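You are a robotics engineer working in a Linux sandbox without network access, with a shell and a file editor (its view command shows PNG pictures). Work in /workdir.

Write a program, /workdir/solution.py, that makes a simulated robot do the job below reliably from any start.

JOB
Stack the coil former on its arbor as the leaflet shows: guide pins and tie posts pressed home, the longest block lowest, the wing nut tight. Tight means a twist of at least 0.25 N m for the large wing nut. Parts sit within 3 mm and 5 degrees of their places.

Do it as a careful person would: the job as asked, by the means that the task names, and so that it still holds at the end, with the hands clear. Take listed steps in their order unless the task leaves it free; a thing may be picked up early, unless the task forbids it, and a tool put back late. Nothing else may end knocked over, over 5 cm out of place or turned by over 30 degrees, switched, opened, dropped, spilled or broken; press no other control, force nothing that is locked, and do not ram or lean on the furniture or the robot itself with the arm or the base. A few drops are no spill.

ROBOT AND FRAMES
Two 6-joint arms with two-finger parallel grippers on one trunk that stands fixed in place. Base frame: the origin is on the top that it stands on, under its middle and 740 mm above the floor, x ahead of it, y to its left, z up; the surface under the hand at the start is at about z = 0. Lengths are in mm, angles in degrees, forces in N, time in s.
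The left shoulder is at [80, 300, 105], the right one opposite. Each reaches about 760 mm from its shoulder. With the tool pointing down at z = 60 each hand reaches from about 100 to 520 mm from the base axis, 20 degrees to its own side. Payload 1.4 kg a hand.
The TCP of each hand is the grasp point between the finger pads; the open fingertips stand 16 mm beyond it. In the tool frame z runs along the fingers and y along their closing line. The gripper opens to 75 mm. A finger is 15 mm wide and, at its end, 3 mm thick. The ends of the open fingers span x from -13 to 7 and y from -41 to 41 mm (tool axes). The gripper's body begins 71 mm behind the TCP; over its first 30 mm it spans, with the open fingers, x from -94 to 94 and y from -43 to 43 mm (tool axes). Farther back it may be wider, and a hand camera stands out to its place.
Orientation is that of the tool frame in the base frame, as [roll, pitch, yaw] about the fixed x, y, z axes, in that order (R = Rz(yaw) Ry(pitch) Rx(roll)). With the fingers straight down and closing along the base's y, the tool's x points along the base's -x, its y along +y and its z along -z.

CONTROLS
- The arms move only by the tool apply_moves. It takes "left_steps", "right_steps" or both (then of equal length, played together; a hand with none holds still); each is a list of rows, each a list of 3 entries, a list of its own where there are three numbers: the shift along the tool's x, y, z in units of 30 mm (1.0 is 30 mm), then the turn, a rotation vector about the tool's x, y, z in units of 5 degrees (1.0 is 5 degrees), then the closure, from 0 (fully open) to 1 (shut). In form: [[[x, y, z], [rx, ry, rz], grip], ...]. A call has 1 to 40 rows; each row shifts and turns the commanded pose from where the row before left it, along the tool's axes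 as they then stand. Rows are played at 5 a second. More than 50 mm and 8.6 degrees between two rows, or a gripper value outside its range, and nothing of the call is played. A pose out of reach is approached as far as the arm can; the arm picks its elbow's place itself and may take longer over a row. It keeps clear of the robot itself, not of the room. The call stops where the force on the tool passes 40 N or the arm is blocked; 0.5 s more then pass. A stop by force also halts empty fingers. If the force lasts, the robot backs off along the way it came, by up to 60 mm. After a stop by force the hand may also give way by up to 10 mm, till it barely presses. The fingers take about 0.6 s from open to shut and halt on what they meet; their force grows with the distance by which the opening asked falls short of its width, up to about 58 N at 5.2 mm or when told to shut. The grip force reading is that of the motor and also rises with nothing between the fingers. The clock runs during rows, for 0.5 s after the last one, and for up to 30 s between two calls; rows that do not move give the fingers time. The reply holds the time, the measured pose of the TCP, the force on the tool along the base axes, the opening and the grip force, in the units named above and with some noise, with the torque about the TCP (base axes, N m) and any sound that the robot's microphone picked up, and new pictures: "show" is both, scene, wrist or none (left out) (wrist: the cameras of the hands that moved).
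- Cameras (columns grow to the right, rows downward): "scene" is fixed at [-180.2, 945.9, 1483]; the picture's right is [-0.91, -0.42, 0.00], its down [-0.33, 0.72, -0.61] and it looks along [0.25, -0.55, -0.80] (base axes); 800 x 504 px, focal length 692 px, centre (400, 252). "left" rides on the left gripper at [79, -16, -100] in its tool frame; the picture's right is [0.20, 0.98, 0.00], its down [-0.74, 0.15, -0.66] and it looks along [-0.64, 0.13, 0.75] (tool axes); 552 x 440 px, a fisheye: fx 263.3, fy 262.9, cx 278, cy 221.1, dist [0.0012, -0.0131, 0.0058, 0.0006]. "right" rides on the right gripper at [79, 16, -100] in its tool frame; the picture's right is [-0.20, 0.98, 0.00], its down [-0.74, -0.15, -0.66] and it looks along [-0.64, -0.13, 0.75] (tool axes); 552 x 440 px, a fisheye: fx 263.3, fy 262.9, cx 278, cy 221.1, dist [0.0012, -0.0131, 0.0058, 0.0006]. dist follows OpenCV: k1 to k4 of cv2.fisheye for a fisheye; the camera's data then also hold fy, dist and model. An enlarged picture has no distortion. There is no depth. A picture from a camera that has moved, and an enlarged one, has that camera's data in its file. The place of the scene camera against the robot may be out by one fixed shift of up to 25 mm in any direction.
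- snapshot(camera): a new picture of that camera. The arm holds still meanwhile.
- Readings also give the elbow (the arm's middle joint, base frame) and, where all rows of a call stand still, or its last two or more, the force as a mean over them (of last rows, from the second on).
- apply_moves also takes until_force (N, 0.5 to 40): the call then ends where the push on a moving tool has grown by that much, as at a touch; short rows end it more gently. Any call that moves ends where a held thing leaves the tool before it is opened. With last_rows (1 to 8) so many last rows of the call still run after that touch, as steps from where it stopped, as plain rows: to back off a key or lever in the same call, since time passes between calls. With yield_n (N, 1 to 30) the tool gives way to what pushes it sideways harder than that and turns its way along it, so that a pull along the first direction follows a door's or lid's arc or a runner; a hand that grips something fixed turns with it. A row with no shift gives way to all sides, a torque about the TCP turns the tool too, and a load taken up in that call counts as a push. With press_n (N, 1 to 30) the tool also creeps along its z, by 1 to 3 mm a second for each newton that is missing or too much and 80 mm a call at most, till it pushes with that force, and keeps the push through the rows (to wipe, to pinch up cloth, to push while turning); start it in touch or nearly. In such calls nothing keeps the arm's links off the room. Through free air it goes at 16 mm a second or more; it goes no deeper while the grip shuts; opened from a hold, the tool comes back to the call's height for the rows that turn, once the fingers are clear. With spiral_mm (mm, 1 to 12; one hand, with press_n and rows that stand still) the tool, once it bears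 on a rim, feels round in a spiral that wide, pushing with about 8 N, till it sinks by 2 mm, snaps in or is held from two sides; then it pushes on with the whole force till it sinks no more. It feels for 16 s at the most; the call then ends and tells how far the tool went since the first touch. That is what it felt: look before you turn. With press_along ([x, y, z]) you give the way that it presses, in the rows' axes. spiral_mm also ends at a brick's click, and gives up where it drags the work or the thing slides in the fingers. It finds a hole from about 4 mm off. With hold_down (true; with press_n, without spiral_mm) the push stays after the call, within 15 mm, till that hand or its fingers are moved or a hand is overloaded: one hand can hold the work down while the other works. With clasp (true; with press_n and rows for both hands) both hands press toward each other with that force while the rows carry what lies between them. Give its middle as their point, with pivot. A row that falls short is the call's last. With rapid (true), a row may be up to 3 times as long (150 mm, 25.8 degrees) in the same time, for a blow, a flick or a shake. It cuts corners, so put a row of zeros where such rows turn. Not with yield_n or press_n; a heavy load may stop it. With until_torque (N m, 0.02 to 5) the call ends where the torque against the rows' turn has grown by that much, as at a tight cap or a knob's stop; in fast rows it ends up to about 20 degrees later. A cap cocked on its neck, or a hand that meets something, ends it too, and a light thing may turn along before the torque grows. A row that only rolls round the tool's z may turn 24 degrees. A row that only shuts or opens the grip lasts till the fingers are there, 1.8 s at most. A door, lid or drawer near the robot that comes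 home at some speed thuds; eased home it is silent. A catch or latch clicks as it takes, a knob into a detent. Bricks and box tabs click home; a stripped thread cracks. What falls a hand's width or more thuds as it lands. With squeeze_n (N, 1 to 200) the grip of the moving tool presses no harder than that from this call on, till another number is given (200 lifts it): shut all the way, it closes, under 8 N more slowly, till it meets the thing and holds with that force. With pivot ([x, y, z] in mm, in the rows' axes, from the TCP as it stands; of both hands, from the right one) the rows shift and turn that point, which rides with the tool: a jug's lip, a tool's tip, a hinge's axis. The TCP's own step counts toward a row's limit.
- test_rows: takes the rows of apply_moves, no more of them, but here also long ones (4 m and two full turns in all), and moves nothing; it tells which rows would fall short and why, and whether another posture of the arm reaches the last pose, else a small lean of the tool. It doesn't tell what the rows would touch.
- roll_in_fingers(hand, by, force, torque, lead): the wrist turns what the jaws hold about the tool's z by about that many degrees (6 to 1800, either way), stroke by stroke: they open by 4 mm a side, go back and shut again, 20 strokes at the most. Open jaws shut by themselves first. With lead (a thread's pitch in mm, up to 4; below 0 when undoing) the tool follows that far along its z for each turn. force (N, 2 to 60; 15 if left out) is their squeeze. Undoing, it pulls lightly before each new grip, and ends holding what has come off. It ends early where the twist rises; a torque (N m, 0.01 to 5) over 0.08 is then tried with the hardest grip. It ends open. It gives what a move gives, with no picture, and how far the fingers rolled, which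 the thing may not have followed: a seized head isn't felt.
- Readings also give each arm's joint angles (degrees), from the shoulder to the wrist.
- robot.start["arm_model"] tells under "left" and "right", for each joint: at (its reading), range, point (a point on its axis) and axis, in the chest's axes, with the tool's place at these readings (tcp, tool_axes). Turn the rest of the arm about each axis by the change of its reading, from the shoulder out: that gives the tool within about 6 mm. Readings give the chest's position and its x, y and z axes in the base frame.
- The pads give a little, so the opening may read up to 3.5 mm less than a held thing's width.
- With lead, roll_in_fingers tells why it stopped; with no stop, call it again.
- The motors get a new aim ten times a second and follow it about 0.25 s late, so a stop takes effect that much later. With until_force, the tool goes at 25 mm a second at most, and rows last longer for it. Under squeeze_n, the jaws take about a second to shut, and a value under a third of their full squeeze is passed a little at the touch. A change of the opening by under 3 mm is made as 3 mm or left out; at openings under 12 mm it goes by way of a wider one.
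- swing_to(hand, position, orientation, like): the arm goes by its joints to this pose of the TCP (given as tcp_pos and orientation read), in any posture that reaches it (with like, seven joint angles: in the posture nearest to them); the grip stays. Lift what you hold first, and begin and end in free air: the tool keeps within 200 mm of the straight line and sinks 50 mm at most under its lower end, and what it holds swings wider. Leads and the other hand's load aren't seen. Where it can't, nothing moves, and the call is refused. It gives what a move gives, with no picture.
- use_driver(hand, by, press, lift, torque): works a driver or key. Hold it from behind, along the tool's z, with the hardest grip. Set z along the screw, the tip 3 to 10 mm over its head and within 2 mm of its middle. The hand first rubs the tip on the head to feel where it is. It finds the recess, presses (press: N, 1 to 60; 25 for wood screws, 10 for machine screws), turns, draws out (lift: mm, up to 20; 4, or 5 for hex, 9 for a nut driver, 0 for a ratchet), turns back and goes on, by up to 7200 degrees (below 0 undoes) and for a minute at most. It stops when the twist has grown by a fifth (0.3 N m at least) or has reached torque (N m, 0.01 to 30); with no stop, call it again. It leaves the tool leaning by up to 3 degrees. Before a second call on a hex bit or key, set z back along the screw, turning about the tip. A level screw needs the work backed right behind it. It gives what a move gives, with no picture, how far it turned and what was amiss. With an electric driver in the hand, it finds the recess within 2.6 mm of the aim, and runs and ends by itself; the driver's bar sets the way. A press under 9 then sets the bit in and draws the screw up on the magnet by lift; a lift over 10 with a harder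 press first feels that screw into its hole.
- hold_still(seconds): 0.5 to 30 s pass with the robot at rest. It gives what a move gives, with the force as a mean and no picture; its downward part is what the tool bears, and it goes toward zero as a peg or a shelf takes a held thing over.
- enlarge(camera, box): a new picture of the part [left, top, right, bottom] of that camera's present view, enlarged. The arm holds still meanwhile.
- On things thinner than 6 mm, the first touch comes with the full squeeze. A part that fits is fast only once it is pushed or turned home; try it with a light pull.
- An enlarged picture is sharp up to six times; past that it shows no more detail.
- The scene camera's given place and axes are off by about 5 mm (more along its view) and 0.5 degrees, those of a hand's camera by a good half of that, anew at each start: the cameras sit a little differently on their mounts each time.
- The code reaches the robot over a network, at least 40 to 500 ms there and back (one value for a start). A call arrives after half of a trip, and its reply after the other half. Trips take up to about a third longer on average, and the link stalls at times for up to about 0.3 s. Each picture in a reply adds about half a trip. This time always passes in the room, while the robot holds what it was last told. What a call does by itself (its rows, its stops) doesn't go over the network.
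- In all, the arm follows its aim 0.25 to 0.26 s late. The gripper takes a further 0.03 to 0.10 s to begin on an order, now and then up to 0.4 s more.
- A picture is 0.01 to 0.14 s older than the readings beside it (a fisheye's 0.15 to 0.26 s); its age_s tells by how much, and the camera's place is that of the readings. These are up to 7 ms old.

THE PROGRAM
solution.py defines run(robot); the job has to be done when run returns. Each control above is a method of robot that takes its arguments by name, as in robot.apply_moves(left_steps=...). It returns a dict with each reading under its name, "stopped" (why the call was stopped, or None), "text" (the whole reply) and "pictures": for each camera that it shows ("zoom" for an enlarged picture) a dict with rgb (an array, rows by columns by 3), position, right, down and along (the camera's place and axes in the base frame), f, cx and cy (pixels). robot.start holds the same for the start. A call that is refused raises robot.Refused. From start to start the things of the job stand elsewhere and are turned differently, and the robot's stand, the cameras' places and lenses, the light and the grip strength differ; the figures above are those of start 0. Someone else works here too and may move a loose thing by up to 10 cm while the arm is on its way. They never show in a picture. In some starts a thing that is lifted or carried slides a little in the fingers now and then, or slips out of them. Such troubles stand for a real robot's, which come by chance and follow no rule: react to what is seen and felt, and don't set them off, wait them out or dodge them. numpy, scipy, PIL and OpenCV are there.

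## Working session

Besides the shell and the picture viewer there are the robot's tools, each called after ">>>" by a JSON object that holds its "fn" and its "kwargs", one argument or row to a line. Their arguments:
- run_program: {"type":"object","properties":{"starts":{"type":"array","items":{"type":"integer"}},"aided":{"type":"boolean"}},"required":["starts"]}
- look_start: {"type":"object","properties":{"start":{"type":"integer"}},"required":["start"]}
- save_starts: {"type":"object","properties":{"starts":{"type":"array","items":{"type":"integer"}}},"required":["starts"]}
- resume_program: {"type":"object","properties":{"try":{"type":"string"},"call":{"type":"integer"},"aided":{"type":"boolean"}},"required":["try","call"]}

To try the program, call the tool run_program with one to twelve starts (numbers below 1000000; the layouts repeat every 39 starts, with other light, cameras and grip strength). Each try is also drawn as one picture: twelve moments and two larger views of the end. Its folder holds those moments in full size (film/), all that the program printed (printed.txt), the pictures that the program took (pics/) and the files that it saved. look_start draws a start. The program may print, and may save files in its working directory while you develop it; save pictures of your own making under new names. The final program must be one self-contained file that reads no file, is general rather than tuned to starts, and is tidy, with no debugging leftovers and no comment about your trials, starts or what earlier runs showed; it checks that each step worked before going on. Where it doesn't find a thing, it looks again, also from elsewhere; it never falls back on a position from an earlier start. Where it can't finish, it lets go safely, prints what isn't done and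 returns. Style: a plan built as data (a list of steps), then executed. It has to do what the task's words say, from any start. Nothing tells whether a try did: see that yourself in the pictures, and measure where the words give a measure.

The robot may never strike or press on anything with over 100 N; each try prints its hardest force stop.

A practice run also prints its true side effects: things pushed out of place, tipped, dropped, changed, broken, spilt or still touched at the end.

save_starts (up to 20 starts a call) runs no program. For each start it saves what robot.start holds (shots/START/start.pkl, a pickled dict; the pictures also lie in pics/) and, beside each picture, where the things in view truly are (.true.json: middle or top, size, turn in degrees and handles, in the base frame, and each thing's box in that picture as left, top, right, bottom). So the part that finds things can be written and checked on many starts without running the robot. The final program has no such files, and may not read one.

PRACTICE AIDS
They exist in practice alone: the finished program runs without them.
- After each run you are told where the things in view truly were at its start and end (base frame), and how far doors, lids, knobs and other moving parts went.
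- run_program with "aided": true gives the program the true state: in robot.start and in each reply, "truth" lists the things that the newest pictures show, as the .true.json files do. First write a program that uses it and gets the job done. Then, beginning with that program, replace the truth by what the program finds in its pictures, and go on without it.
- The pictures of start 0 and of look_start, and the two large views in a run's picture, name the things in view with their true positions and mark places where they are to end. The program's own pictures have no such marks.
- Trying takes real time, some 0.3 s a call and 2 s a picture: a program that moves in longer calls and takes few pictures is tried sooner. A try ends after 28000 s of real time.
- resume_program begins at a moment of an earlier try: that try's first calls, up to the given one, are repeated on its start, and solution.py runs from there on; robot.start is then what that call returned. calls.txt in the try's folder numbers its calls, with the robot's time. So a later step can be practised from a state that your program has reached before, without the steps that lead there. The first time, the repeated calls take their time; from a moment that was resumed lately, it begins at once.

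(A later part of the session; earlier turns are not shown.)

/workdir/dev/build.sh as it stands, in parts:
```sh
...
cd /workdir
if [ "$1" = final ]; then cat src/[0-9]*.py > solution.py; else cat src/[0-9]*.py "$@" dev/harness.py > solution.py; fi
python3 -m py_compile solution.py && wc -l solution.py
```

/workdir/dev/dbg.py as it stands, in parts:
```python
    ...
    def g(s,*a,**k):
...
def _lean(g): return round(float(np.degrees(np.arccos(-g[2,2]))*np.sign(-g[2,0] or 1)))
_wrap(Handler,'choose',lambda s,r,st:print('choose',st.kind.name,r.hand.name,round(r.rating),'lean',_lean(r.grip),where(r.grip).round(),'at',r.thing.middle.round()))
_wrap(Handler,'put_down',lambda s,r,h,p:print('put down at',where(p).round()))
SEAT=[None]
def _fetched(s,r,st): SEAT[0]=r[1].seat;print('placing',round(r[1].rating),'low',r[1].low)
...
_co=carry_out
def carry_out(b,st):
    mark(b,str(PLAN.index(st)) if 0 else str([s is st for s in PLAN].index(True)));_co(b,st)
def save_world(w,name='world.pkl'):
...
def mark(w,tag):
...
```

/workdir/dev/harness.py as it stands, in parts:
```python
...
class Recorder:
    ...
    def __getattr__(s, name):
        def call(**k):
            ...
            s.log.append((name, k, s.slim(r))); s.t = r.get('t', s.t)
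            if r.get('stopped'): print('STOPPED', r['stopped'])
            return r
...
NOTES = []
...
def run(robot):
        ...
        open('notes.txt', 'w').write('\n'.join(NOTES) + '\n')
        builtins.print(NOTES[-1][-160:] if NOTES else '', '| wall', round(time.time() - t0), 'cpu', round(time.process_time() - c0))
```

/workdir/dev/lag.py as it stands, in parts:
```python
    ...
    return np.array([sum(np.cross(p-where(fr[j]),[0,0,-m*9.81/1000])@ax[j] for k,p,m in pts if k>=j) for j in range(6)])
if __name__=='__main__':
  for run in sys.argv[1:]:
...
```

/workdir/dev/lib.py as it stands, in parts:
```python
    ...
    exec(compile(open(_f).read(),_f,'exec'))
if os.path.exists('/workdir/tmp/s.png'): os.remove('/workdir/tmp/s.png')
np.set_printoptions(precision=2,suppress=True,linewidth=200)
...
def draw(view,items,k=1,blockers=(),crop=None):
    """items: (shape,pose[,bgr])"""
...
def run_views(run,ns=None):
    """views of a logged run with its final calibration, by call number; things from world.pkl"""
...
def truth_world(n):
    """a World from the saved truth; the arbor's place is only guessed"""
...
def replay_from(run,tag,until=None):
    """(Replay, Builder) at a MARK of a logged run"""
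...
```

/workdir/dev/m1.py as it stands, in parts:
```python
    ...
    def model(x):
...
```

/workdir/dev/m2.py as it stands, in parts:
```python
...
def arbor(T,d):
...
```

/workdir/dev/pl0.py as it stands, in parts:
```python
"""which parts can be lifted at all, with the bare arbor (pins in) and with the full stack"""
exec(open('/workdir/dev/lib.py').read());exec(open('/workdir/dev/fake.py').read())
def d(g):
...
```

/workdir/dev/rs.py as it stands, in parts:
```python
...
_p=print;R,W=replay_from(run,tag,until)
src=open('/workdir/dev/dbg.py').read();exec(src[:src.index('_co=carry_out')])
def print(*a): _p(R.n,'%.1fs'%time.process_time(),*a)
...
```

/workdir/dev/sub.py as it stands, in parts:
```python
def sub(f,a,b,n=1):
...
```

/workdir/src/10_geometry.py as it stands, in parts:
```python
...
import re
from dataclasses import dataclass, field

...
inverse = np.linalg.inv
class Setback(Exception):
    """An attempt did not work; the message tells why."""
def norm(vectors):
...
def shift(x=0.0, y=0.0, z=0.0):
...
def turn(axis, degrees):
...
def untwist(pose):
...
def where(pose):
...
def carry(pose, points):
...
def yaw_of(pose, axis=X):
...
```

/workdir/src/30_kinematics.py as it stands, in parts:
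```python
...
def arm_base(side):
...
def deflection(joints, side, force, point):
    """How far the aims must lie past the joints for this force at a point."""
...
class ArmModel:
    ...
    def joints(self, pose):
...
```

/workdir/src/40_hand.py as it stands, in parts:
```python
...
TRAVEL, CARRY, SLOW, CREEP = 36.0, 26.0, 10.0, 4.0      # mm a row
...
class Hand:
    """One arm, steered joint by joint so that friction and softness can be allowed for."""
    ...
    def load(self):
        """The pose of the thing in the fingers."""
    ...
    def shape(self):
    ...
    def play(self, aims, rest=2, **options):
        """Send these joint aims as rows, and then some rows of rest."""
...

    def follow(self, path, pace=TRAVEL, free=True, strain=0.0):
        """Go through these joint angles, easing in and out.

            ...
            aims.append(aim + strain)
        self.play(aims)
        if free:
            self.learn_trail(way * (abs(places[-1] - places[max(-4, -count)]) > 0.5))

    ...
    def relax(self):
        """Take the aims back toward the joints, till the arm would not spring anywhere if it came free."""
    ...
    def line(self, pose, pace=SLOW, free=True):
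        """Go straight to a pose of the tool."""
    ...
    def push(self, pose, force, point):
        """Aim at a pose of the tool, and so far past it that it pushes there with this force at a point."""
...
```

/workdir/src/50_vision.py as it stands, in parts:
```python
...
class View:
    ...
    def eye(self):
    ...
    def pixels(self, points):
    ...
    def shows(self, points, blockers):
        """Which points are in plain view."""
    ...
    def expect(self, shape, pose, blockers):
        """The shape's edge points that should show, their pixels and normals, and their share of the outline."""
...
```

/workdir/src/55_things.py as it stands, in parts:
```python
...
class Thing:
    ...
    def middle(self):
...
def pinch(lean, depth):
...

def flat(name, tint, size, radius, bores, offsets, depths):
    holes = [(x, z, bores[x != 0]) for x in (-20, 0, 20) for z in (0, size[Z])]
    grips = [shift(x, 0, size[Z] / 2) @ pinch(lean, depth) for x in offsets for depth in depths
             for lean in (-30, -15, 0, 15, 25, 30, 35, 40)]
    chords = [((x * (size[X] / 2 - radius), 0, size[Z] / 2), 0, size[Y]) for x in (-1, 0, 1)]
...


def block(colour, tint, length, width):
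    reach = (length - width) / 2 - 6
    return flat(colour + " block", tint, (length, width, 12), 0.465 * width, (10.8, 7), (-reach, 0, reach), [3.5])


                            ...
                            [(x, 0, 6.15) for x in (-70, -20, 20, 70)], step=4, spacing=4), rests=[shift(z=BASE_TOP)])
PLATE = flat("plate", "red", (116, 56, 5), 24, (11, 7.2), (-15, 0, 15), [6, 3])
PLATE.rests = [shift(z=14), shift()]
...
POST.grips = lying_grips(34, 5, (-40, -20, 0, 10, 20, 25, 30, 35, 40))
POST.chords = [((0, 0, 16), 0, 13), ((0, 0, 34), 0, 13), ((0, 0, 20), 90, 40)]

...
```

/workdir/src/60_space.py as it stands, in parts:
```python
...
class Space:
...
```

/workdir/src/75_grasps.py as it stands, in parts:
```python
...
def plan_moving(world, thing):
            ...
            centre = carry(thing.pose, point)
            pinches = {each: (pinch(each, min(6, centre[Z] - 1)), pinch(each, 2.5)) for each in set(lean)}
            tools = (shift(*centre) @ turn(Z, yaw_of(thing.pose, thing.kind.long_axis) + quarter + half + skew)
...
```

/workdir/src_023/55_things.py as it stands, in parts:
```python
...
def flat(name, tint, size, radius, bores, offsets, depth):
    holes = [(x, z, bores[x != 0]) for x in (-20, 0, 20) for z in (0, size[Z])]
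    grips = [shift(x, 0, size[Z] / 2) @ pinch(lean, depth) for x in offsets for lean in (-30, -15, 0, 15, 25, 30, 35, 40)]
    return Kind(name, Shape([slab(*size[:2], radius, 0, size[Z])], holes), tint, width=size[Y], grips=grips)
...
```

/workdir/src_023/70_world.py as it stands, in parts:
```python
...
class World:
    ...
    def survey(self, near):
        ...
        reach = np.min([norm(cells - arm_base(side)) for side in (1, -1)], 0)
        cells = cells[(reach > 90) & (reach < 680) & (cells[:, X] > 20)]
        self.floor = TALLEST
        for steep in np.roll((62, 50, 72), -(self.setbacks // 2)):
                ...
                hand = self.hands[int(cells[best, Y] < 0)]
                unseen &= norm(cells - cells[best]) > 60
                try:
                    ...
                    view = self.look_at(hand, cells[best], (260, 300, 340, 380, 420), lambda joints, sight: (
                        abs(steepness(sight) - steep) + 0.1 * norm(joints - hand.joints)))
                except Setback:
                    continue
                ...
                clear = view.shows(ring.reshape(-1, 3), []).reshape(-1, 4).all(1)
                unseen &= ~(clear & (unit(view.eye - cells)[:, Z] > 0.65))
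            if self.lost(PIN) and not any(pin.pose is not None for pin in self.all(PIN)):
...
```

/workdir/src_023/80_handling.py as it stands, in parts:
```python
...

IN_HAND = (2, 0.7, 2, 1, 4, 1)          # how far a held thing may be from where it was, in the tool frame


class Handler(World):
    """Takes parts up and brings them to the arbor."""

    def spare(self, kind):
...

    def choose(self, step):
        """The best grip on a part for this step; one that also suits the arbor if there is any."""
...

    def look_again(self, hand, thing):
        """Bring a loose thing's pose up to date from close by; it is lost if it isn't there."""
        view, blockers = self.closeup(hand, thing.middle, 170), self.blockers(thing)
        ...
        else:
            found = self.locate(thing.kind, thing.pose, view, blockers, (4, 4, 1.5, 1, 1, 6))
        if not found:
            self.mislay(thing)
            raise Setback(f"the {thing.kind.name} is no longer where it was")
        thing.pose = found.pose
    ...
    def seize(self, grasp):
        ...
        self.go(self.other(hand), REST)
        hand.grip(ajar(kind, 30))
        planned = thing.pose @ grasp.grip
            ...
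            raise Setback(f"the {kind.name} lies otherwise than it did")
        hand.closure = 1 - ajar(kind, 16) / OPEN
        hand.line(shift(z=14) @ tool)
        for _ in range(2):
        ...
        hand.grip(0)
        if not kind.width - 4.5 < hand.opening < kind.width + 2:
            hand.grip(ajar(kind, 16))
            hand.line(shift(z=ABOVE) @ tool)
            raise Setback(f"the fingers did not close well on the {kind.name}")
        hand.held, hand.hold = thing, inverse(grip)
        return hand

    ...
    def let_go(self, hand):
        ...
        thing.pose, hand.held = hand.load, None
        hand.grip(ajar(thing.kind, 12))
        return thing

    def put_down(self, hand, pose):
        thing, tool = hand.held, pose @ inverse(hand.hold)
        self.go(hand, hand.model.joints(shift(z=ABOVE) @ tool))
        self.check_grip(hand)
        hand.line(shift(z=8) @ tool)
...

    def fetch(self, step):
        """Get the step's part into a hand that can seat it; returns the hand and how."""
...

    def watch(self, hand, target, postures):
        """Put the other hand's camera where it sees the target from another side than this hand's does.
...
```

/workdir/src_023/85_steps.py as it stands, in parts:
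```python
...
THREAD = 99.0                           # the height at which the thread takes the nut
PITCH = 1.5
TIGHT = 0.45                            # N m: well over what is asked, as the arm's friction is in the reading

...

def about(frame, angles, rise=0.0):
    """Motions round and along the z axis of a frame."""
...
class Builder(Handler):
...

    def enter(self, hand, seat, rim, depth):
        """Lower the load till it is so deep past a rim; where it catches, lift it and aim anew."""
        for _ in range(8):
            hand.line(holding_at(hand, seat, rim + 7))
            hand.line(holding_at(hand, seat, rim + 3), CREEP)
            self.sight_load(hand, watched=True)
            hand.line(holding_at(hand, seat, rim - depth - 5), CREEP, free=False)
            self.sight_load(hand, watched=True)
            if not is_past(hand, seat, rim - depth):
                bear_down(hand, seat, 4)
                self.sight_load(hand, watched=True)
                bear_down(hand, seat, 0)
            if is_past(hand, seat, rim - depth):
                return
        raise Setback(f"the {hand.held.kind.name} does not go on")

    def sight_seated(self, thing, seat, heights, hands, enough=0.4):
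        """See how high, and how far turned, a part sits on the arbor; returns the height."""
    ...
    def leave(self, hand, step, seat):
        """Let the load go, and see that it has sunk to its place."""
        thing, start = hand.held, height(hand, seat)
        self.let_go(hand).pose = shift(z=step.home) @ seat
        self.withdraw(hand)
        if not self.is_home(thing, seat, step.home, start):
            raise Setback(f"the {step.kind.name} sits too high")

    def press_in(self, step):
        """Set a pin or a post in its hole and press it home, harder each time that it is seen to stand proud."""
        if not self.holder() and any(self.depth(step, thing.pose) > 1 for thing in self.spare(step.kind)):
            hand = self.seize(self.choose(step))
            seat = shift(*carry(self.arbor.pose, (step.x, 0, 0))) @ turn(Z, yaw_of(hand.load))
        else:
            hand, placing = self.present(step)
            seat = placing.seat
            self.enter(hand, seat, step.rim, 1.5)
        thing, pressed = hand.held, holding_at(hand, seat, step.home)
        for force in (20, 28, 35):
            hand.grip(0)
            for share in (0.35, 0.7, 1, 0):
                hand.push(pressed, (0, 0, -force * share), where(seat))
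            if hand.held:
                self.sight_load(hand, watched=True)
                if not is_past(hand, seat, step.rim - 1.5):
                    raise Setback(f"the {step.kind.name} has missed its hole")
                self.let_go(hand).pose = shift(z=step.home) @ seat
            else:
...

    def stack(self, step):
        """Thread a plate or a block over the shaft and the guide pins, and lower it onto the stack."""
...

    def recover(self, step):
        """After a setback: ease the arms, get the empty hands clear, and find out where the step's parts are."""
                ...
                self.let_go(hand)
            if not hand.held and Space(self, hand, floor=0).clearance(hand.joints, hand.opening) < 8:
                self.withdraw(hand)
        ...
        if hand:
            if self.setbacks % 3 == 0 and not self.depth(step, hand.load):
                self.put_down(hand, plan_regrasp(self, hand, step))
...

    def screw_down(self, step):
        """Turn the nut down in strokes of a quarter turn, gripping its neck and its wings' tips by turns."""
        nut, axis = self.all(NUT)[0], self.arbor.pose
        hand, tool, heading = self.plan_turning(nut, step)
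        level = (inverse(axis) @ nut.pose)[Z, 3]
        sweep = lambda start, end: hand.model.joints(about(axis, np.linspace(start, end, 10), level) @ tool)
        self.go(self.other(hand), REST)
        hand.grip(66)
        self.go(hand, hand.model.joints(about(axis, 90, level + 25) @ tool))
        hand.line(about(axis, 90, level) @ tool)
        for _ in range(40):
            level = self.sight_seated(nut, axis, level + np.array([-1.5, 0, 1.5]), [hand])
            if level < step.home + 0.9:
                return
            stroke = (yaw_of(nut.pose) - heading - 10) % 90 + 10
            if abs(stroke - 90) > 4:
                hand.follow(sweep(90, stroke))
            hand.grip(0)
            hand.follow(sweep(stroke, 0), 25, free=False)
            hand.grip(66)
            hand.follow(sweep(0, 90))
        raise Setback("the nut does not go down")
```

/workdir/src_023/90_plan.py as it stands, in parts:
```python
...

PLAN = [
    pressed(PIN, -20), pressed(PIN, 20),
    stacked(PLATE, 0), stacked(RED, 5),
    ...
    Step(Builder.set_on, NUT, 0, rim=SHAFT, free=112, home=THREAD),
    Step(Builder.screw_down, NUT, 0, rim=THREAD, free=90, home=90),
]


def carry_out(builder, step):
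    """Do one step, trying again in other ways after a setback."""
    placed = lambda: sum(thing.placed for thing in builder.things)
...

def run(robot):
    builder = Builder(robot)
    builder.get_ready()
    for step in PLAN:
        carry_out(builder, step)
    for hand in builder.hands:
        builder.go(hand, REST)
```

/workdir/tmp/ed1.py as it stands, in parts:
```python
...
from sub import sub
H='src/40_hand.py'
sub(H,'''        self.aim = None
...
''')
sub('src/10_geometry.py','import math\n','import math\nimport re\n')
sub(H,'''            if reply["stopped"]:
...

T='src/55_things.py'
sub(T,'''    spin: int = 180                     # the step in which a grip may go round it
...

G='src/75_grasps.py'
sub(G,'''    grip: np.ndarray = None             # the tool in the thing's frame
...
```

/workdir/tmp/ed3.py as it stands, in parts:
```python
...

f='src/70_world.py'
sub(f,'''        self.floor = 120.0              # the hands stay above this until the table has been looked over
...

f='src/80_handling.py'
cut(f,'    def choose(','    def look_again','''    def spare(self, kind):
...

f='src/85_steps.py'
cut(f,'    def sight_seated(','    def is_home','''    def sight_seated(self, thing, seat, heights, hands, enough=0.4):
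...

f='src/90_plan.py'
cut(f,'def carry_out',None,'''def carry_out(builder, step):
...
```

```bash
cd /workdir && cat > tmp/v180.py <<'EOF'
exec(open('/workdir/dev/lib.py').read())
run='023_start180';R,W=replay_from(run,0);V,_=run_views(run,range(0,55))
post=min(W.all(POST),key=lambda t:norm(t.middle-where(W.arbor.pose)))
print(untwist(inverse(W.arbor.pose)@post.pose),carry(inverse(W.arbor.pose),post.middle),yaw_of(post.pose,Z),where(W.arbor.pose),yaw_of(W.arbor.pose))
ims=[]
for n,v in V.items():
    if v.shows(post.middle[None],W.bodies([post]))[0]:
        s=norm(v.pixels(post.middle)-v.pixels(post.middle+[0,0,10])+0)+norm(v.pixels(post.middle)-v.pixels(post.middle+[0,10,0]))
        k=max(1,int(round(60/s)));ims.append((s,draw(v,[(SOCKET.shape,W.arbor.pose),(POST.shape,post.pose,(0,255,0))],k,[(ARBOR.shape,W.arbor.pose,0)],(post.middle,500))))
ims=[i for _,i in sorted(ims,key=lambda e:-e[0])][:6]
while len(ims)%3: ims.append(ims[0]*0)
cv2.imwrite('/workdir/tmp/s.png',np.vstack([np.hstack(ims[i:i+3]) for i in range(0,len(ims),3)]))
EOF
OMP_NUM_THREADS=1 python3 tmp/v180.py
```

```text
[  14.25   53.7   -42.36  121.52   10.49 -122.65] [ -5.45  50.27 -42.18] -79.72542935653158 [392.15 169.24  48.  ] 90.39065081648546
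```

View /workdir/tmp/s.png

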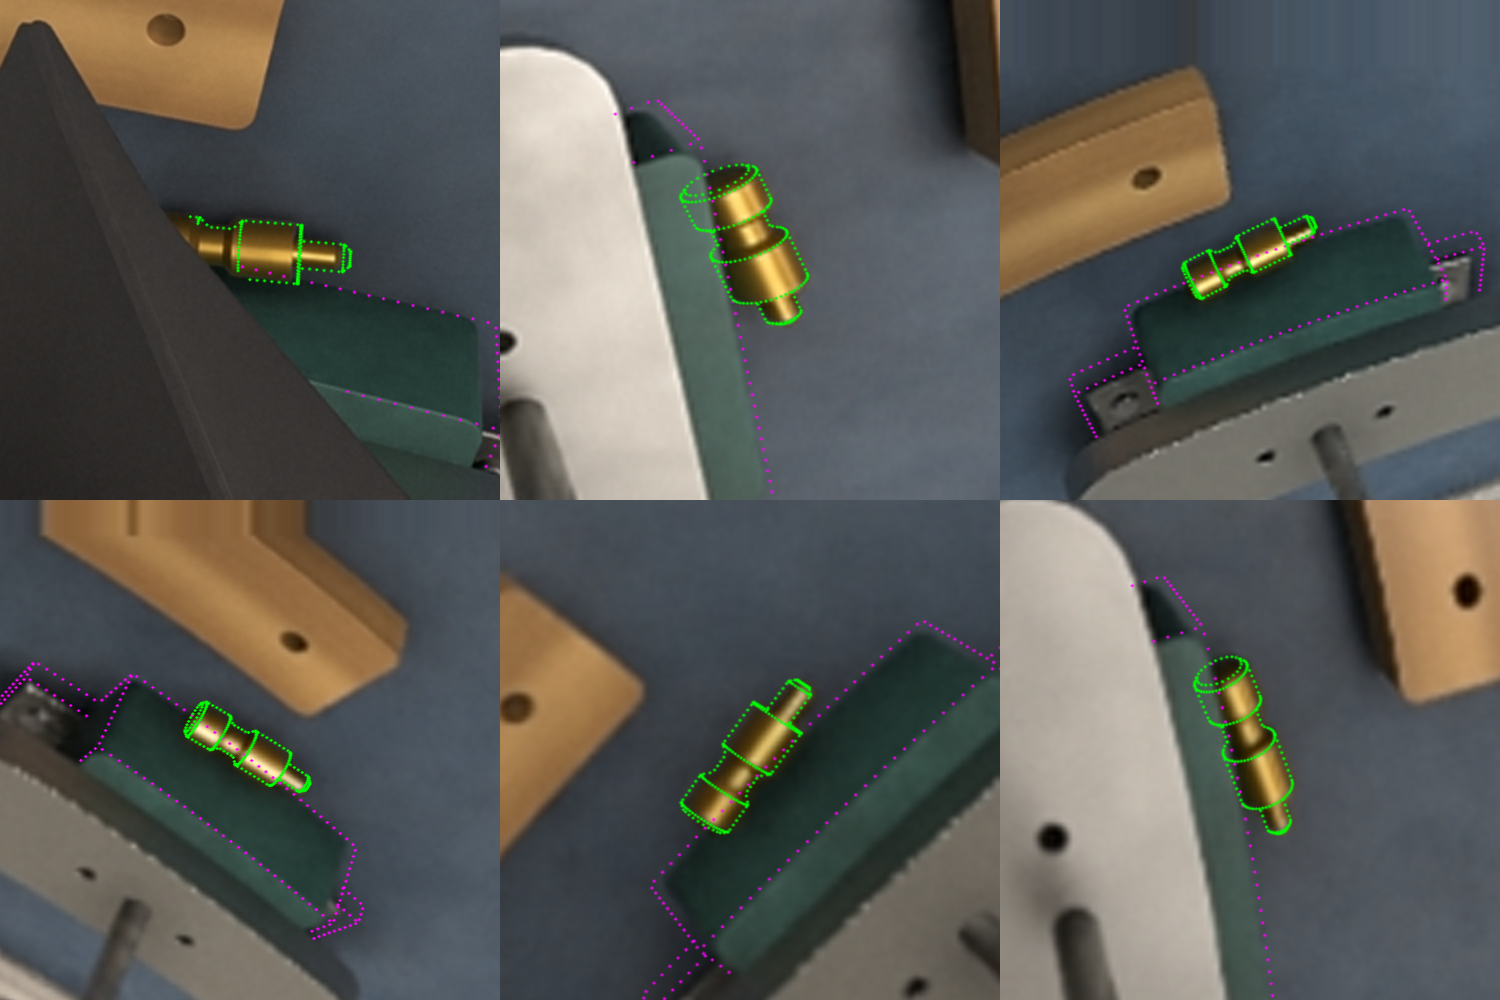

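```bash
cd /workdir && cat > tmp/ed2.py <<'EOF'
import sys;sys.path.insert(0,'/workdir/dev')
from sub import sub
sub('src/55_things.py','((0, 0, 34), 0, 13), ((0, 0, 20), 90, 40)]','((0, 0, 34), 0, 13)] + [((0, y, 20), 90, 40) for y in (0, -3.5, 3.5)]')
H='src/80_handling.py'
s=open('/workdir/'+H).read()
a=s.index('    def choose(self, step):');b=s.index('    def look_again')
s=s[:a]+'''    @contextlib.contextmanager
    def foreseeing(self, steps):
        """Plan as if these steps were done."""
        parts = [Thing(step.kind, self.arbor.pose @ shift(step.x, 0, step.home), True) for step in steps]
        self.things += parts
        try:
            yield
        finally:
            self.things = [thing for thing in self.things if thing not in parts]

    def choose(self, step):
        """The best grip on a part for this step, of those that also suit the arbor."""
        things = [thing for thing in self.spare(step.kind) if self.depth(step, thing.pose)] or self.spare(step.kind)
        whim = np.random.default_rng(self.setbacks)
        options = []
        for hand in self.hands:
            space = Space(self, hand, things, REST, 0)
            options += [(plan_placing(space, self.arbor.pose, step, grip).rating - norm(where(grip)[:2]) / 3
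                         + whim.uniform(0, 3 * self.setbacks), hand, grip) for grip in step.kind.grips]
        spaces = {(hand, thing): Space(self, hand, [thing], REST, 0) for hand in self.hands for thing in things}
        best = Grasp(-np.inf)
        for rating, hand, grip in sorted(options, key=lambda option: -option[0]):
            for thing in things if rating + 15 > best.rating else ():
                grasp = plan_picking(spaces[hand, thing], thing, grip, max(ABOVE, self.depth(step, thing.pose) + 10))
                grasp.rating += rating - norm(thing.middle - arm_base(hand.side)) / 40
                best = max(best, grasp, key=lambda grasp: grasp.rating)
        return best

'''+s[b:]
open('/workdir/'+H,'w').write(s)
sub(H,'''            found = self.locate(thing.kind, thing.pose, view, blockers, (4, 4, 1.5, 1, 1, 6))
''','''            found = self.locate(thing.kind, thing.pose, view, blockers, (4, 4, 1.5, 1, 1, 6))
        if not found and view.expect(thing.kind.shape, thing.pose, blockers)[3] < 0.6:
            return
''')
sub(H,'''it is lost if it isn't there."""''','''it is lost if it should show and doesn't."""''')
sub(H,'hand.grip(ajar(kind, 30))','hand.grip(grasp.opening)')
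sub(H,'''        hand.closure = 1 - ajar(kind, 16) / OPEN
''','')
sub(H,'''        if not kind.width - 4.5 < hand.opening < kind.width + 2:
            hand.grip(ajar(kind, 16))''','''        if not grasp.width - 4.5 < hand.opening < (grasp.width + grasp.opening) / 2:
            hand.grip(grasp.opening)''')
sub(H,'''        hand.held, hand.hold = thing, inverse(grip)
''','''        hand.held, hand.hold, hand.snapped = thing, inverse(grip), False
''')
sub(H,'''        hand.grip(ajar(thing.kind, 12))
        return thing
''','''        hand.grip(min(hand.opening + 14, OPEN))
        return thing
''')
sub(H,'''        thing, tool = hand.held, pose @ inverse(hand.hold)
''','''        thing, tool = hand.held, pose @ inverse(hand.hold)
        self.go(self.other(hand), REST)
''')
s=open('/workdir/'+H).read()
a=s.index('    def fetch(self, step):');b=s.index('    def watch(')
s=s[:a]+'''    def move_out(self, grasp, step, earlier=()):
        """Lay a part where it can be gripped well for its step, also once the earlier steps are done."""
        if grasp.hand is None:
            raise Setback(f"no {step.kind.name} lies where it can be gripped")
        hand = self.seize(grasp)
        hand.line(shift(z=ABOVE) @ hand.pose)
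        self.check_grip(hand)
        with self.foreseeing(earlier):
            pose = plan_regrasp(self, hand, step)
        self.put_down(hand, pose)

    def move_in_time(self, step, earlier):
        """Move the step's parts away from the arbor if the earlier steps would leave little room to grip them."""
        if self.holder():
            self.put_down(self.holder(), plan_regrasp(self, self.holder(), step))
        for thing in self.spare(step.kind):
            if norm(thing.middle - where(self.arbor.pose)) < 220:
                with self.foreseeing(earlier):
                    later = plan_moving(self, thing).rating
                now = plan_moving(self, thing) if later < 3 else Grasp(later)
                if now.rating > later + 2:
                    self.move_out(now, step, earlier)

    def fetch(self, step):
        """Get the step's part into a hand that can seat it; returns the hand and how."""
        for _ in range(4):
            hand = self.holder()
            if hand is None:
                grasp = self.choose(step)
                if grasp.rating < POOR:
                    rough = max((plan_moving(self, thing) for thing in self.spare(step.kind) if thing.middle[Z] < 25),
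                                key=lambda grasp: grasp.rating, default=Grasp(-np.inf))
                    if grasp.hand is None or rough.rating > grasp.rating + 25:
                        self.move_out(rough, step)
                        continue
                hand = self.seize(grasp)
                self.lift(hand, step)
            elif self.depth(step, hand.load):
                self.lift(hand, step)
            placing = plan_placing(Space(self, hand, (), REST, 0), self.arbor.pose, step, inverse(hand.hold))
            if placing.seat is not None:
                return hand, placing
            self.put_down(hand, plan_regrasp(self, hand, step))
        raise Setback(f"the {step.kind.name} was not got into a good grip")

'''+s[b:]
s=s.replace('''

class Handler(World):''','''POOR = -15.0                            # a grip that rates lower is worth a detour


class Handler(World):''',1).replace('in the tool frame\nPOOR','in the tool frame\nPOOR')
open('/workdir/'+H,'w').write(s)

S='src/85_steps.py'
sub(S,'''def about(frame''','''def rub(hand, seat, radius):
    """Slide the load round in a narrowing spiral under a light push, so that it drops past what it has caught on."""
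    share, level = np.linspace(0, 1, 57), height(hand, seat)
    reach, angle = radius * np.minimum(7 * share, 1.1 * (1 - share)), 7 * math.pi * share
    tools = shift(reach * np.cos(angle), reach * np.sin(angle)) @ holding_at(hand, seat, level - 1)
    strain = deflection(hand.joints, hand.side, (0, 0, -3), carry(seat, (0, 0, level)))
    hand.follow(hand.model.joints(tools), radius / 3, free=False, strain=strain)
    bear_down(hand, seat, 0)


def about(frame''')
s=open('/workdir/'+S).read()
a=s.index('    def enter(');b=s.index('    def sight_seated(')
s=s[:a]+'''    def enter(self, hand, seat, rim, depth):
        """Lower the load till it is so deep past a rim; where it catches, rub it in, or lift it and aim anew."""
        for _ in range(4):
            hand.line(holding_at(hand, seat, rim + 7))
            hand.line(holding_at(hand, seat, rim + 3), CREEP)
            self.sight_load(hand, watched=True)
            hand.line(holding_at(hand, seat, rim - depth - 3), CREEP, free=False)
            for radius in (0, 3, 5):
                if radius:
                    rub(hand, seat, radius)
                self.sight_load(hand, watched=True)
                if hand.snapped or is_past(hand, seat, rim - depth):
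                    return
        raise Setback(f"the {hand.held.kind.name} does not go on")

'''+s[b:]
a=s.index('    def press_in(');b=s.index('    def stack(')
s=s[:a]+'''    def press_in(self, step):
        """Set a pin or a post in its hole, and press harder and harder till it is heard to snap home."""
        hand = self.holder()
        if not hand and any(self.depth(step, thing.pose) > 1 for thing in self.spare(step.kind)):
            hand = self.seize(self.choose(step))
        elif not (hand and hand.snapped):
            hand, placing = self.present(step)
            self.enter(hand, placing.seat, step.rim, 1.5)
        seat = shift(*carry(self.arbor.pose, (step.x, 0, 0))) @ turn(Z, yaw_of(hand.load))
        pressed = holding_at(hand, seat, step.home)
        for force in (7, 14, 20, 27, 34):
            if not hand.snapped:
                hand.push(pressed, (0, 0, -force), where(seat))
        hand.push(pressed, (0, 0, 0), where(seat))
        if not hand.snapped:
            raise Setback(f"the {step.kind.name} does not snap in")
        self.leave(hand, step, seat)

'''+s[b:]
open('/workdir/'+S,'w').write(s)
sub(S,'''        thing, start = hand.held, height(hand, seat)
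        self.let_go(hand).pose = shift(z=step.home) @ seat
        self.withdraw(hand)
        if not self.is_home(thing, seat, step.home, start):''','''        thing, start = hand.held, height(hand, seat)
        self.let_go(hand).pose = shift(z=step.home) @ seat
        thing.placed = hand.snapped
        self.withdraw(hand)
        if not thing.placed and not self.is_home(thing, seat, step.home, start):''')
sub(S,'''"""Let the load go, and see that it has sunk to its place."""''','''"""Let the load go; unless it has snapped home, see that it has sunk to its place."""''')

W='src/70_world.py'
sub(W,'''        cells = cells[(reach > 90) & (reach < 680) & (cells[:, X] > 20)]
''','''        tall = [body for body in self.bodies() if carry(body[1], body[0].corners)[:, Z].max() > 32]
        room = np.min([shape.distance(carry(inverse(pose), cells + (0, 0, up))) for shape, pose, _ in tall for up in (0, 30)], 0)
        cells = cells[(reach > 90) & (reach < 680) & (cells[:, X] > 20) & (room > 5)]
''')
sub(W,'''0.1 * norm(joints - hand.joints)))
''','''0.1 * norm(joints - hand.joints)), tall)
''')
sub(W,'''unseen &= ~(clear & (unit''','''unseen &= ~(clear & view.shows(cells, tall) & (unit''')
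sub(W,'unseen &= norm(cells - cells[best]) > 60','unseen &= norm(cells - cells[best]) > 50')

P='src/90_plan.py'
s=open('/workdir/'+P).read()
s=s.replace('PLAN = [\n    pressed(PIN','ASSEMBLY = [\n    pressed(PIN')
s=s.replace('''home=90),
]
''','''home=90),
]
CLEARING = [replace(step, action=functools.partial(Builder.move_in_time, earlier=ASSEMBLY[2:n]))
            for n, step in enumerate(ASSEMBLY[:-1]) if step.kind not in (PIN, PLATE)]
PLAN = ASSEMBLY[:2] + CLEARING + ASSEMBLY[2:]
''')
open('/workdir/'+P,'w').write(s)
sub('src/10_geometry.py','import dataclass, field','import dataclass, field, replace')
EOF
python3 tmp/ed2.py && sed -n 1,12p src/80_handling.py && cat > dev/pl.py <<'EOF'
"""planning test of all steps with teleporting hands: pl.py layout-or-run ..."""
exec(open('/workdir/dev/lib.py').read());exec(open('/workdir/dev/fake.py').read())
OUT=[]
def seize(s,g):
    g.hand.held,g.hand.hold,g.hand.opening=g.thing,inverse(g.grip),g.width-1.5;OUT.append(g.hand.name[0]+str(round(g.rating)));return g.hand
def put_down(s,h,p): h.held.pose=p;h.held=None;OUT[-1]='*'+OUT[-1]+'>'
Handler.seize=seize;Handler.put_down=put_down;Handler.lift=lambda *a:0;Hand.line=lambda *a,**k:0
def test(W,name):
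    OUT.clear();t0=time.process_time()
    for h in W.hands: h.joints=REST.astype(float)
    for k,st in enumerate(PLAN[:-1]):
        if any(st is c for c in CLEARING):
            n=len(OUT)
            try: st.action(W,st)
            except Setback as e: OUT.append(f'[c{e}]');W.hands[0].held=W.hands[1].held=None
            if len(OUT)>n: OUT.append(st.kind.name[:3]+' ')
            continue
        try: h,p=W.fetch(st);thing=h.held;OUT.append((f'^{p.low-st.home:.0f}' if p.low-st.home>20 else '')+' ')
        except Setback as e: OUT.append(f'[{e}] ');thing=(W.spare(st.kind)+W.lost(st.kind))[0]
        for h in W.hands: h.held=None
        thing.pose=W.arbor.pose@shift(st.x,0,st.home);thing.placed=True
    try: h,_,hd=W.plan_turning(W.all(NUT)[0],PLAN[-1]);OUT.append(f'turn {h.name[0]}{hd}')
    except Setback as e: OUT.append(f' [{e}]')
    print(name[-3:],''.join(OUT),f'({time.process_time()-t0:.0f}s)',flush=True)
if __name__=='__main__':
  for a in sys.argv[1:]:
    try: W=replay_from(a,0)[1] if '_' in a else truth_world(int(a))
    except Exception as e: print(a,repr(e)[:60]);continue
    test(W,a)
EOF
export OMP_NUM_THREADS=1; timeout 570 python3 dev/pl.py 022_start15{6,7,8,9} 022_start16{0,1,2,3,4,5,6,7} 021_start13{6,7} > tmp/pl_a.txt 2>&1 & timeout 570 python3 dev/pl.py 023_start{180,168,169,170,171,172,173,174,179,181,183,184} 021_start13{8,9} > tmp/pl_b.txt 2>&1; wait; cat tmp/pl_a.txt tmp/pl_b.txt
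```

```text
# ---------------------------------------------------------------------------------------------------- handling

IN_HAND = (2, 0.7, 2, 1, 4, 1)          # how far a held thing may be from where it was, in the tool frame
POOR = -15.0                            # a grip that rates lower is worth a detour


class Handler(World):
    """Takes parts up and brings them to the arbor."""

    def spare(self, kind):
        """The things of this kind that are known and not yet in place."""
        return [thing for thing in self.all(kind) if thing.pose is not None and not thing.placed]
156 r11 r5 *r6>blu l9 r12 l14 l12 l13 r19 l11 l18 l11 r-4 l10 r9 *l3>l16 l13 turn r350 (57s)
157 r16 r10 *r-12>win l9 r14 l12 r16 l11 *r15>r18 l11 r20 l0 *r15>r1 l-5 r12 *l10>l15 l17 turn r350 (49s)
158 r10 l7 *r-4>win l10 r16 l15 l8 l14 r21 l13 r17 l12 l3 l12 r17 l-12 r10 turn l280 (44s)
159 r13 r7 r4 r10 r8 *r9>r18 r7 r10 r7 r18 r5 r2 l-4 *l15>r16 *r14>l11 *r8>r16 turn r340 (46s)
160 r14 r7 l9 r12 l14 r12 l15 r21 l13 r22 l12 r-12 l11 r9 l2 l4 turn r350 (35s)
161 r11 r5 l9 r14 l14 r19 l14 r7 l11 r18 l11 r-4 l10 *l15>r15 *l15>l14 *r11>l17 turn r350 (39s)
162 r14 r7 *l-5>tie l9 r15 l12 r11 l12 r20 l12 r12 r-3 r1 l4[there is no place to take the plate anew] r16 l8 l9 turn r350 (94s)
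163 r13 r7 l11 r14 l15 r19 l14 r14 l14 r18 l12 r2 l4[there is no place to take the plate anew] r12 *r15>l12 r9 turn r350 (52s)
164 r12 r6 r1 r12 r5 r7 r4 r11 l4[there is no place to take the plate anew] r14 l4[there is no place to take the plate anew] r-3 l4[there is no place to take the plate anew] r13 *l12>l15 r16 turn r340 (74s)
180 r11 l9 l0 *r14>l13 l5 *r15>l9 l4 l12 l3 l8 l2 *r15>l-8 l1 *l14>r9 *r-14>l13 l6 turn l290 (196s)
168 r15 r9 *l12>tie *l5>win l10 r15 l12 r16 l12 *r15>l20 l9 l15 l6 r4 l4 r-6 l11 l16 turn l270 (72s)
169 r15 r9 l10^24 r18 l15 r-12 l15 r18 l14 r21 l2[there is no place to take the plate anew] r6 l2[there is no place to take the plate anew] r3 *r15>l16 r-7 turn l260 (59s)
170 r15 l9 l9 r11 l14 r17 l14 r17 l12 *r6>r19 l11 l4 l10 r-3 l12 l14 turn l280 (40s)
171 r14 r8 l11^24 *r15>l18 l14 r13 l15 *r9>l20 l15 r23 l15 r6 l-9[there is no place to take the plate anew] r6 l7 r2 turn r0 (67s)
172 r13 r7 l9 r6 l14 r20 l14 r18 l11 l5 l10 r3 l8 *r12>r16 [no tie post lies where it can be gripped] l14 turn r350 (29s)
173 r12 r6 l8 l11 l14 r15 l15 r18 l12 r18 l11 r5 l11 *l15>r16 l12 l15 turn l270 (36s)
```

```bash
cd /workdir && cat > tmp/ed3.py <<'EOF'
import sys;sys.path.insert(0,'/workdir/dev')
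from sub import sub
T='src/55_things.py'
sub(T,'''for x in offsets for depth in depths
             for lean in (-30, -15, 0, 15, 25, 30, 35, 40)]''','''for x in offsets for lean in (-30, -15, 0, 15, 25, 30, 35, 40)]''')
sub(T,'@ pinch(lean, depth) for x in offsets','@ pinch(lean, 4) for x in offsets')
sub(T,'bores, offsets, depths):','bores, offsets):')
sub(T,'(-reach, 0, reach), [3.5])','(-reach, 0, reach))')
sub(T,'(-15, 0, 15), [6, 3])','(-15, 0, 15))')
sub('src/75_grasps.py','pinch(each, min(6, centre[Z] - 1))','pinch(each, min(4, centre[Z] + 0.5))')
H='src/40_hand.py'
sub(H,'free=True, strain=0.0):','free=True, strain=0.0, **options):')
sub(H,'        self.play(aims)\n','        self.play(aims, **options)\n')
S='src/85_steps.py'
sub(S,'TIGHT = 0.45 ','TIGHT = 0.55 ')
sub(S,'''PITCH = 1.5
''','')
sub(S,'''            if not hand.held and Space(self''','''            if not hand.held and hand.closure == 1:
                hand.grip(min(hand.opening + 14, OPEN))
            if not hand.held and Space(self''')
s=open('/workdir/'+S).read()
a=s.index('    def screw_down(')
s=s[:a]+'''    def screw_down(self, step):
        """Turn the nut tight in strokes of a quarter turn, gripping its neck and its wings' tips by turns."""
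        nut, axis = self.all(NUT)[0], self.arbor.pose
        hand, tool, heading = self.plan_turning(nut, step)
        level = (inverse(axis) @ nut.pose)[Z, 3]
        sweep = lambda start, end: hand.model.joints(about(axis, np.linspace(start, end, 10), level) @ tool)
        self.go(self.other(hand), REST)
        hand.grip(66)
        self.go(hand, hand.model.joints(about(axis, 90, level + 25) @ tool))
        hand.line(about(axis, 90, level) @ tool)
        for _ in range(40):
            level = self.sight_seated(nut, axis, level + np.array([-1.5, 0, 1.5]), [hand])
            stroke = (yaw_of(nut.pose) - heading - 10) % 90 + 10
            if abs(stroke - 90) > 4:
                hand.follow(sweep(90, stroke))
            hand.grip(0)
            with contextlib.suppress(Setback):
                hand.follow(sweep(stroke, 0), 25 if level > step.home + 1.2 else 10, free=False, until_torque=0.3)
            angle = yaw_of(hand.pose @ inverse(tool))
            while angle > 2 and abs(hand.torque[Z]) < TIGHT:
                angle -= 2.5
                hand.follow(sweep(angle + 2.5, angle)[-1:], free=False)
            tight = abs(hand.torque[Z]) >= TIGHT
            hand.grip(66)
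            if tight and level < step.home + 1.5:
                return self.withdraw(hand)
            hand.follow(sweep(angle, 90))
        raise Setback("the nut does not get tight")

    def retire(self):
        """Lay down whatever is still held, and take both hands clear."""
        for hand in sorted(self.hands, key=lambda hand: hand.held is not None):
            with contextlib.suppress(Setback):
                hand.relax()
                if hand.held and norm((where(hand.load) - where(self.arbor.pose))[:2]) > 100 and hand.load[Z, 3] > 20:
                    self.put_down(hand, free_spots(self, hand)[0])
            with contextlib.suppress(Setback):
                if hand.held:
                    self.let_go(hand)
                    self.withdraw(hand)
                self.go(hand, REST)
'''
open('/workdir/'+S,'w').write(s)
EOF
python3 tmp/ed3.py; sed -n '/^def plan_regrasp/,$p' src/75_grasps.py
```

```text
def plan_regrasp(world, hand, step):
    """A free place on the table where this hand can lay its load, so that it can be taken with a better grip."""
    thing, kind = hand.held, hand.held.kind
    tilt = turn(Z, -yaw_of(thing.pose, kind.long_axis)) @ shift(*-where(thing.pose)) @ thing.pose
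    if kind is PIN:
        tilt = min(PIN.rests[0] @ spins(PIN), key=lambda lying: (lying @ inverse(hand.hold))[Z, Z])
    x, y, yaw = grid(np.arange(120, 521, 40), np.arange(-480, 481, 40), np.arange(0, 360, 30))
    spots = shift(x, y) @ turn(Z, yaw) @ resting(kind.shape, tilt)
    here = Space(world, hand, others=REST, floor=0)
    outline = here.points[here.points[:, Z] < 60][::3, :2]
    gaps = cdist(where(spots[::12])[:, :2], outline).min(1).repeat(12) - kind.shape.radius
    spots = spots[(gaps > 15) & (y > world.bench[0, Y] + 120)]
    rises = shift(z=np.linspace(0, ABOVE, 3))
    room = leeway(hand.model.joints(rises[:, None] @ spots @ inverse(hand.hold))).min(0)
    bonus = np.where(room > 5, np.minimum(room, 15) - norm(where(spots) - where(world.arbor.pose)) / 100, -np.inf)
    spaces = {taker: Space(world, taker, others=REST, floor=0) for taker in world.hands}
    ends = [(plan_placing(spaces[taker], world.arbor.pose, step, grip).rating, taker, grip)
            for taker in world.hands for grip in kind.grips]
    for rating, taker, grip in sorted(ends, key=lambda end: -end[0]):
        grips = spins(kind) @ grip
        grip = grips[np.argmin((tilt @ grips)[:, Z, Z] + abs(tilt @ grips)[:, Z, Y])]
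        for _ in range(8 if np.isfinite(rating) else 0):
            rating, n = spaces[taker].best_way(spots @ grip, rises, ajar(kind, 20), bonus)
            if n is None:
                break
            if here.best_way(spots[[n]] @ inverse(hand.hold), rises, min(hand.opening + 16, OPEN))[1] is not None:
                return spots[n]
            bonus[n] = -np.inf
    raise Setback(f"there is no place to take the {kind.name} anew")
```

```bash
cd /workdir && cat > tmp/ed4.py <<'EOF'
import sys;sys.path.insert(0,'/workdir/dev')
from sub import sub
S='src/85_steps.py'
s=open('/workdir/'+S).read()
a=s.index('    def retire(')
s=s[:a]+'''    def retire(self, step):
        """Lay down whatever is still held for this step, and take both hands clear."""
        with contextlib.suppress(Setback):
            if self.holder() and not self.depth(step, self.holder().load):
                self.put_down(self.holder(), plan_regrasp(self, self.holder(), step))
        for hand in self.hands:
            with contextlib.suppress(Setback):
                if hand.held:
                    self.let_go(hand)
                self.free(hand)
                self.go(hand, REST)
'''
s=s.replace('''            if not hand.held and hand.closure == 1:
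                hand.grip(min(hand.opening + 14, OPEN))
            if not hand.held and Space(self, hand, floor=0).clearance(hand.joints, hand.opening) < 8:
                self.withdraw(hand)
''','''            if not hand.held:
                self.free(hand)
''')
s=s.replace('''    def recover(self''','''    def free(self, hand):
        """Get an empty hand away from whatever it is round or next to."""
        if hand.closure == 1:
            hand.grip(min(hand.opening + 14, OPEN))
        if Space(self, hand, floor=0).clearance(hand.joints, hand.opening) < 8:
            self.withdraw(hand)

    def recover(self''')
s=s.replace('if self.setbacks % 3 == 0 and not self.depth','if self.setbacks % (6 if step.kind is PIN else 3) == 0 and not self.depth')
open('/workdir/'+S,'w').write(s)
P='src/90_plan.py'
s=open('/workdir/'+P).read()
a=s.index('def run(robot)')
s=s[:a]+'''def run(robot):
    builder, todo = Builder(robot), list(PLAN)
    try:
        builder.get_ready()
        while todo:
            carry_out(builder, todo[0])
            todo.pop(0)
        print("The coil former is stacked and its nut is tight.")
    except Setback as setback:
        left = [f"{step.action.__name__} {step.kind.name}" for step in ASSEMBLY if any(step is each for each in todo)]
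        print(f"Stopped: {setback}. Not done: {', '.join(left)}.")
    builder.retire((todo or PLAN)[0])
'''
open('/workdir/'+P,'w').write(s)
D='dev/dbg.py'
sub(D,"lambda s,r,st:print('choose',st.kind.name,r.hand.name,","lambda s,r,st:r.hand and print('choose',st.kind.name,r.hand.name,")
sub(D,"SEAT=[None]","""SEAT=[np.eye(4)]
_mo=Handler.move_out
def _move_out(s,g,*a):
    if g.hand: T=g.thing.pose@g.grip;print('move out',g.thing.kind.name,g.hand.name,round(g.rating),'at',g.thing.middle.round(),'w',g.width,g.opening,'tilt',round(np.degrees(np.arccos(-T[2,2]))),'roll',round(np.degrees(np.arcsin(T[2,1]))),'skew',round(np.degrees(np.arcsin(abs(T[:3,1]@g.thing.pose[:3,g.thing.kind.long_axis])))))
    _mo(s,g,*a)
Handler.move_out=_move_out
_rub=rub
def rub(h,seat,r): print('  rub',r);_rub(h,seat,r)
_fo=Hand.follow
def _follow(s,path,pace=TRAVEL,free=True,strain=0.0,**o):
    try: _fo(s,path,pace,free,strain,**o)
    finally:
        if s.closure==1 and not s.held: print('  torque',s.torque,'yaw',yaw_of(s.pose,Y).round(1),'w',s.opening,'F',s.force.round())
Hand.follow=_follow""")
sub(D,"    mark(b,str(PLAN.index(st)) if 0 else str([s is st for s in PLAN].index(True)));_co(b,st)","""    k=[s is st for s in ASSEMBLY]
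    if True in k: mark(b,str(k.index(True)))
    elif st is CLEARING[0]: mark(b,'c')
    _co(b,st)""")
sub('dev/harness.py',"            if r.get('stopped'): print('STOPPED', r['stopped'])","            if r.get('stopped'): print('STOPPED', r['stopped'][:90])\n            if r.get('heard'): print('HEARD', r['heard'])")
sub('dev/harness.py',"builtins.print(NOTES[-1][-160:] if NOTES else '',","builtins.print(NOTES[-1][:160] if NOTES else '', '| setbacks', sum('Setback' in n for n in NOTES),")
EOF
python3 tmp/ed4.py && dev/build.sh dev/dbg.py && export OMP_NUM_THREADS=1; timeout 500 python3 dev/pl.py 022_start16{2,4,5,6} > tmp/pl_a.txt 2>&1 & timeout 500 python3 dev/pl.py 023_start{169,174,179,183} > tmp/pl_b.txt 2>&1; wait; cat tmp/pl_a.txt tmp/pl_b.txt
```

```text
2081 solution.py
162 r14 r7 *l-5>tie l7 r15 l10 r11 l10 r20 l10 r12 r-4 r0 *l6>r10 r16 l8 l9 turn r350 (75s)
164 r12 r6 r-1 r12 r3 r7 r2 r10 *l9>r2 r14 *l7>r7 r-3 *l7>r6 r13 *l12>l15 r16 turn r340 (48s)
165 r13 r7 *r8>tie r-2 r16 r2 r9 r1 *r3>r17 *l9>r7 r17 *l7>r12 *r11>r0 *l5>r12 r14 *r15>l11 l19 turn r340 (83s)
166 r15 l9 *r3>tie l7 r12 l7 l14 l7 r16 l6 r17 l5 *r15>r3 l5 r17 l9 *r4>l12 turn r0 (69s)
169 r15 r9 l8 r18 l13 r-14 l13 r18 l12 r21 *l8>l9 r5 *l8>l7 r3 *r15>l16 r-7 turn l260 (38s)
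174 r14 r8 *l7>gre *l6>tie l9 r12 l13 l19 l11 l13 l10 *r14>l19 l8 r1 *l7>l6 r16 *r15>l14 r15 turn r350 (52s)
179 r15 r9 *r-5>win l8 r7^21 l11 r20 l11 r17 l11 r16 l10 l-1 l10 *l15>r11 *r15>l15 r14 turn r0 (44s)
183 r11 l6 l6 *r-12>l17 l9 r0 l10 l14 l9 r13 l8 r5 l5 r14 l15 r12 turn r350 (25s)
```

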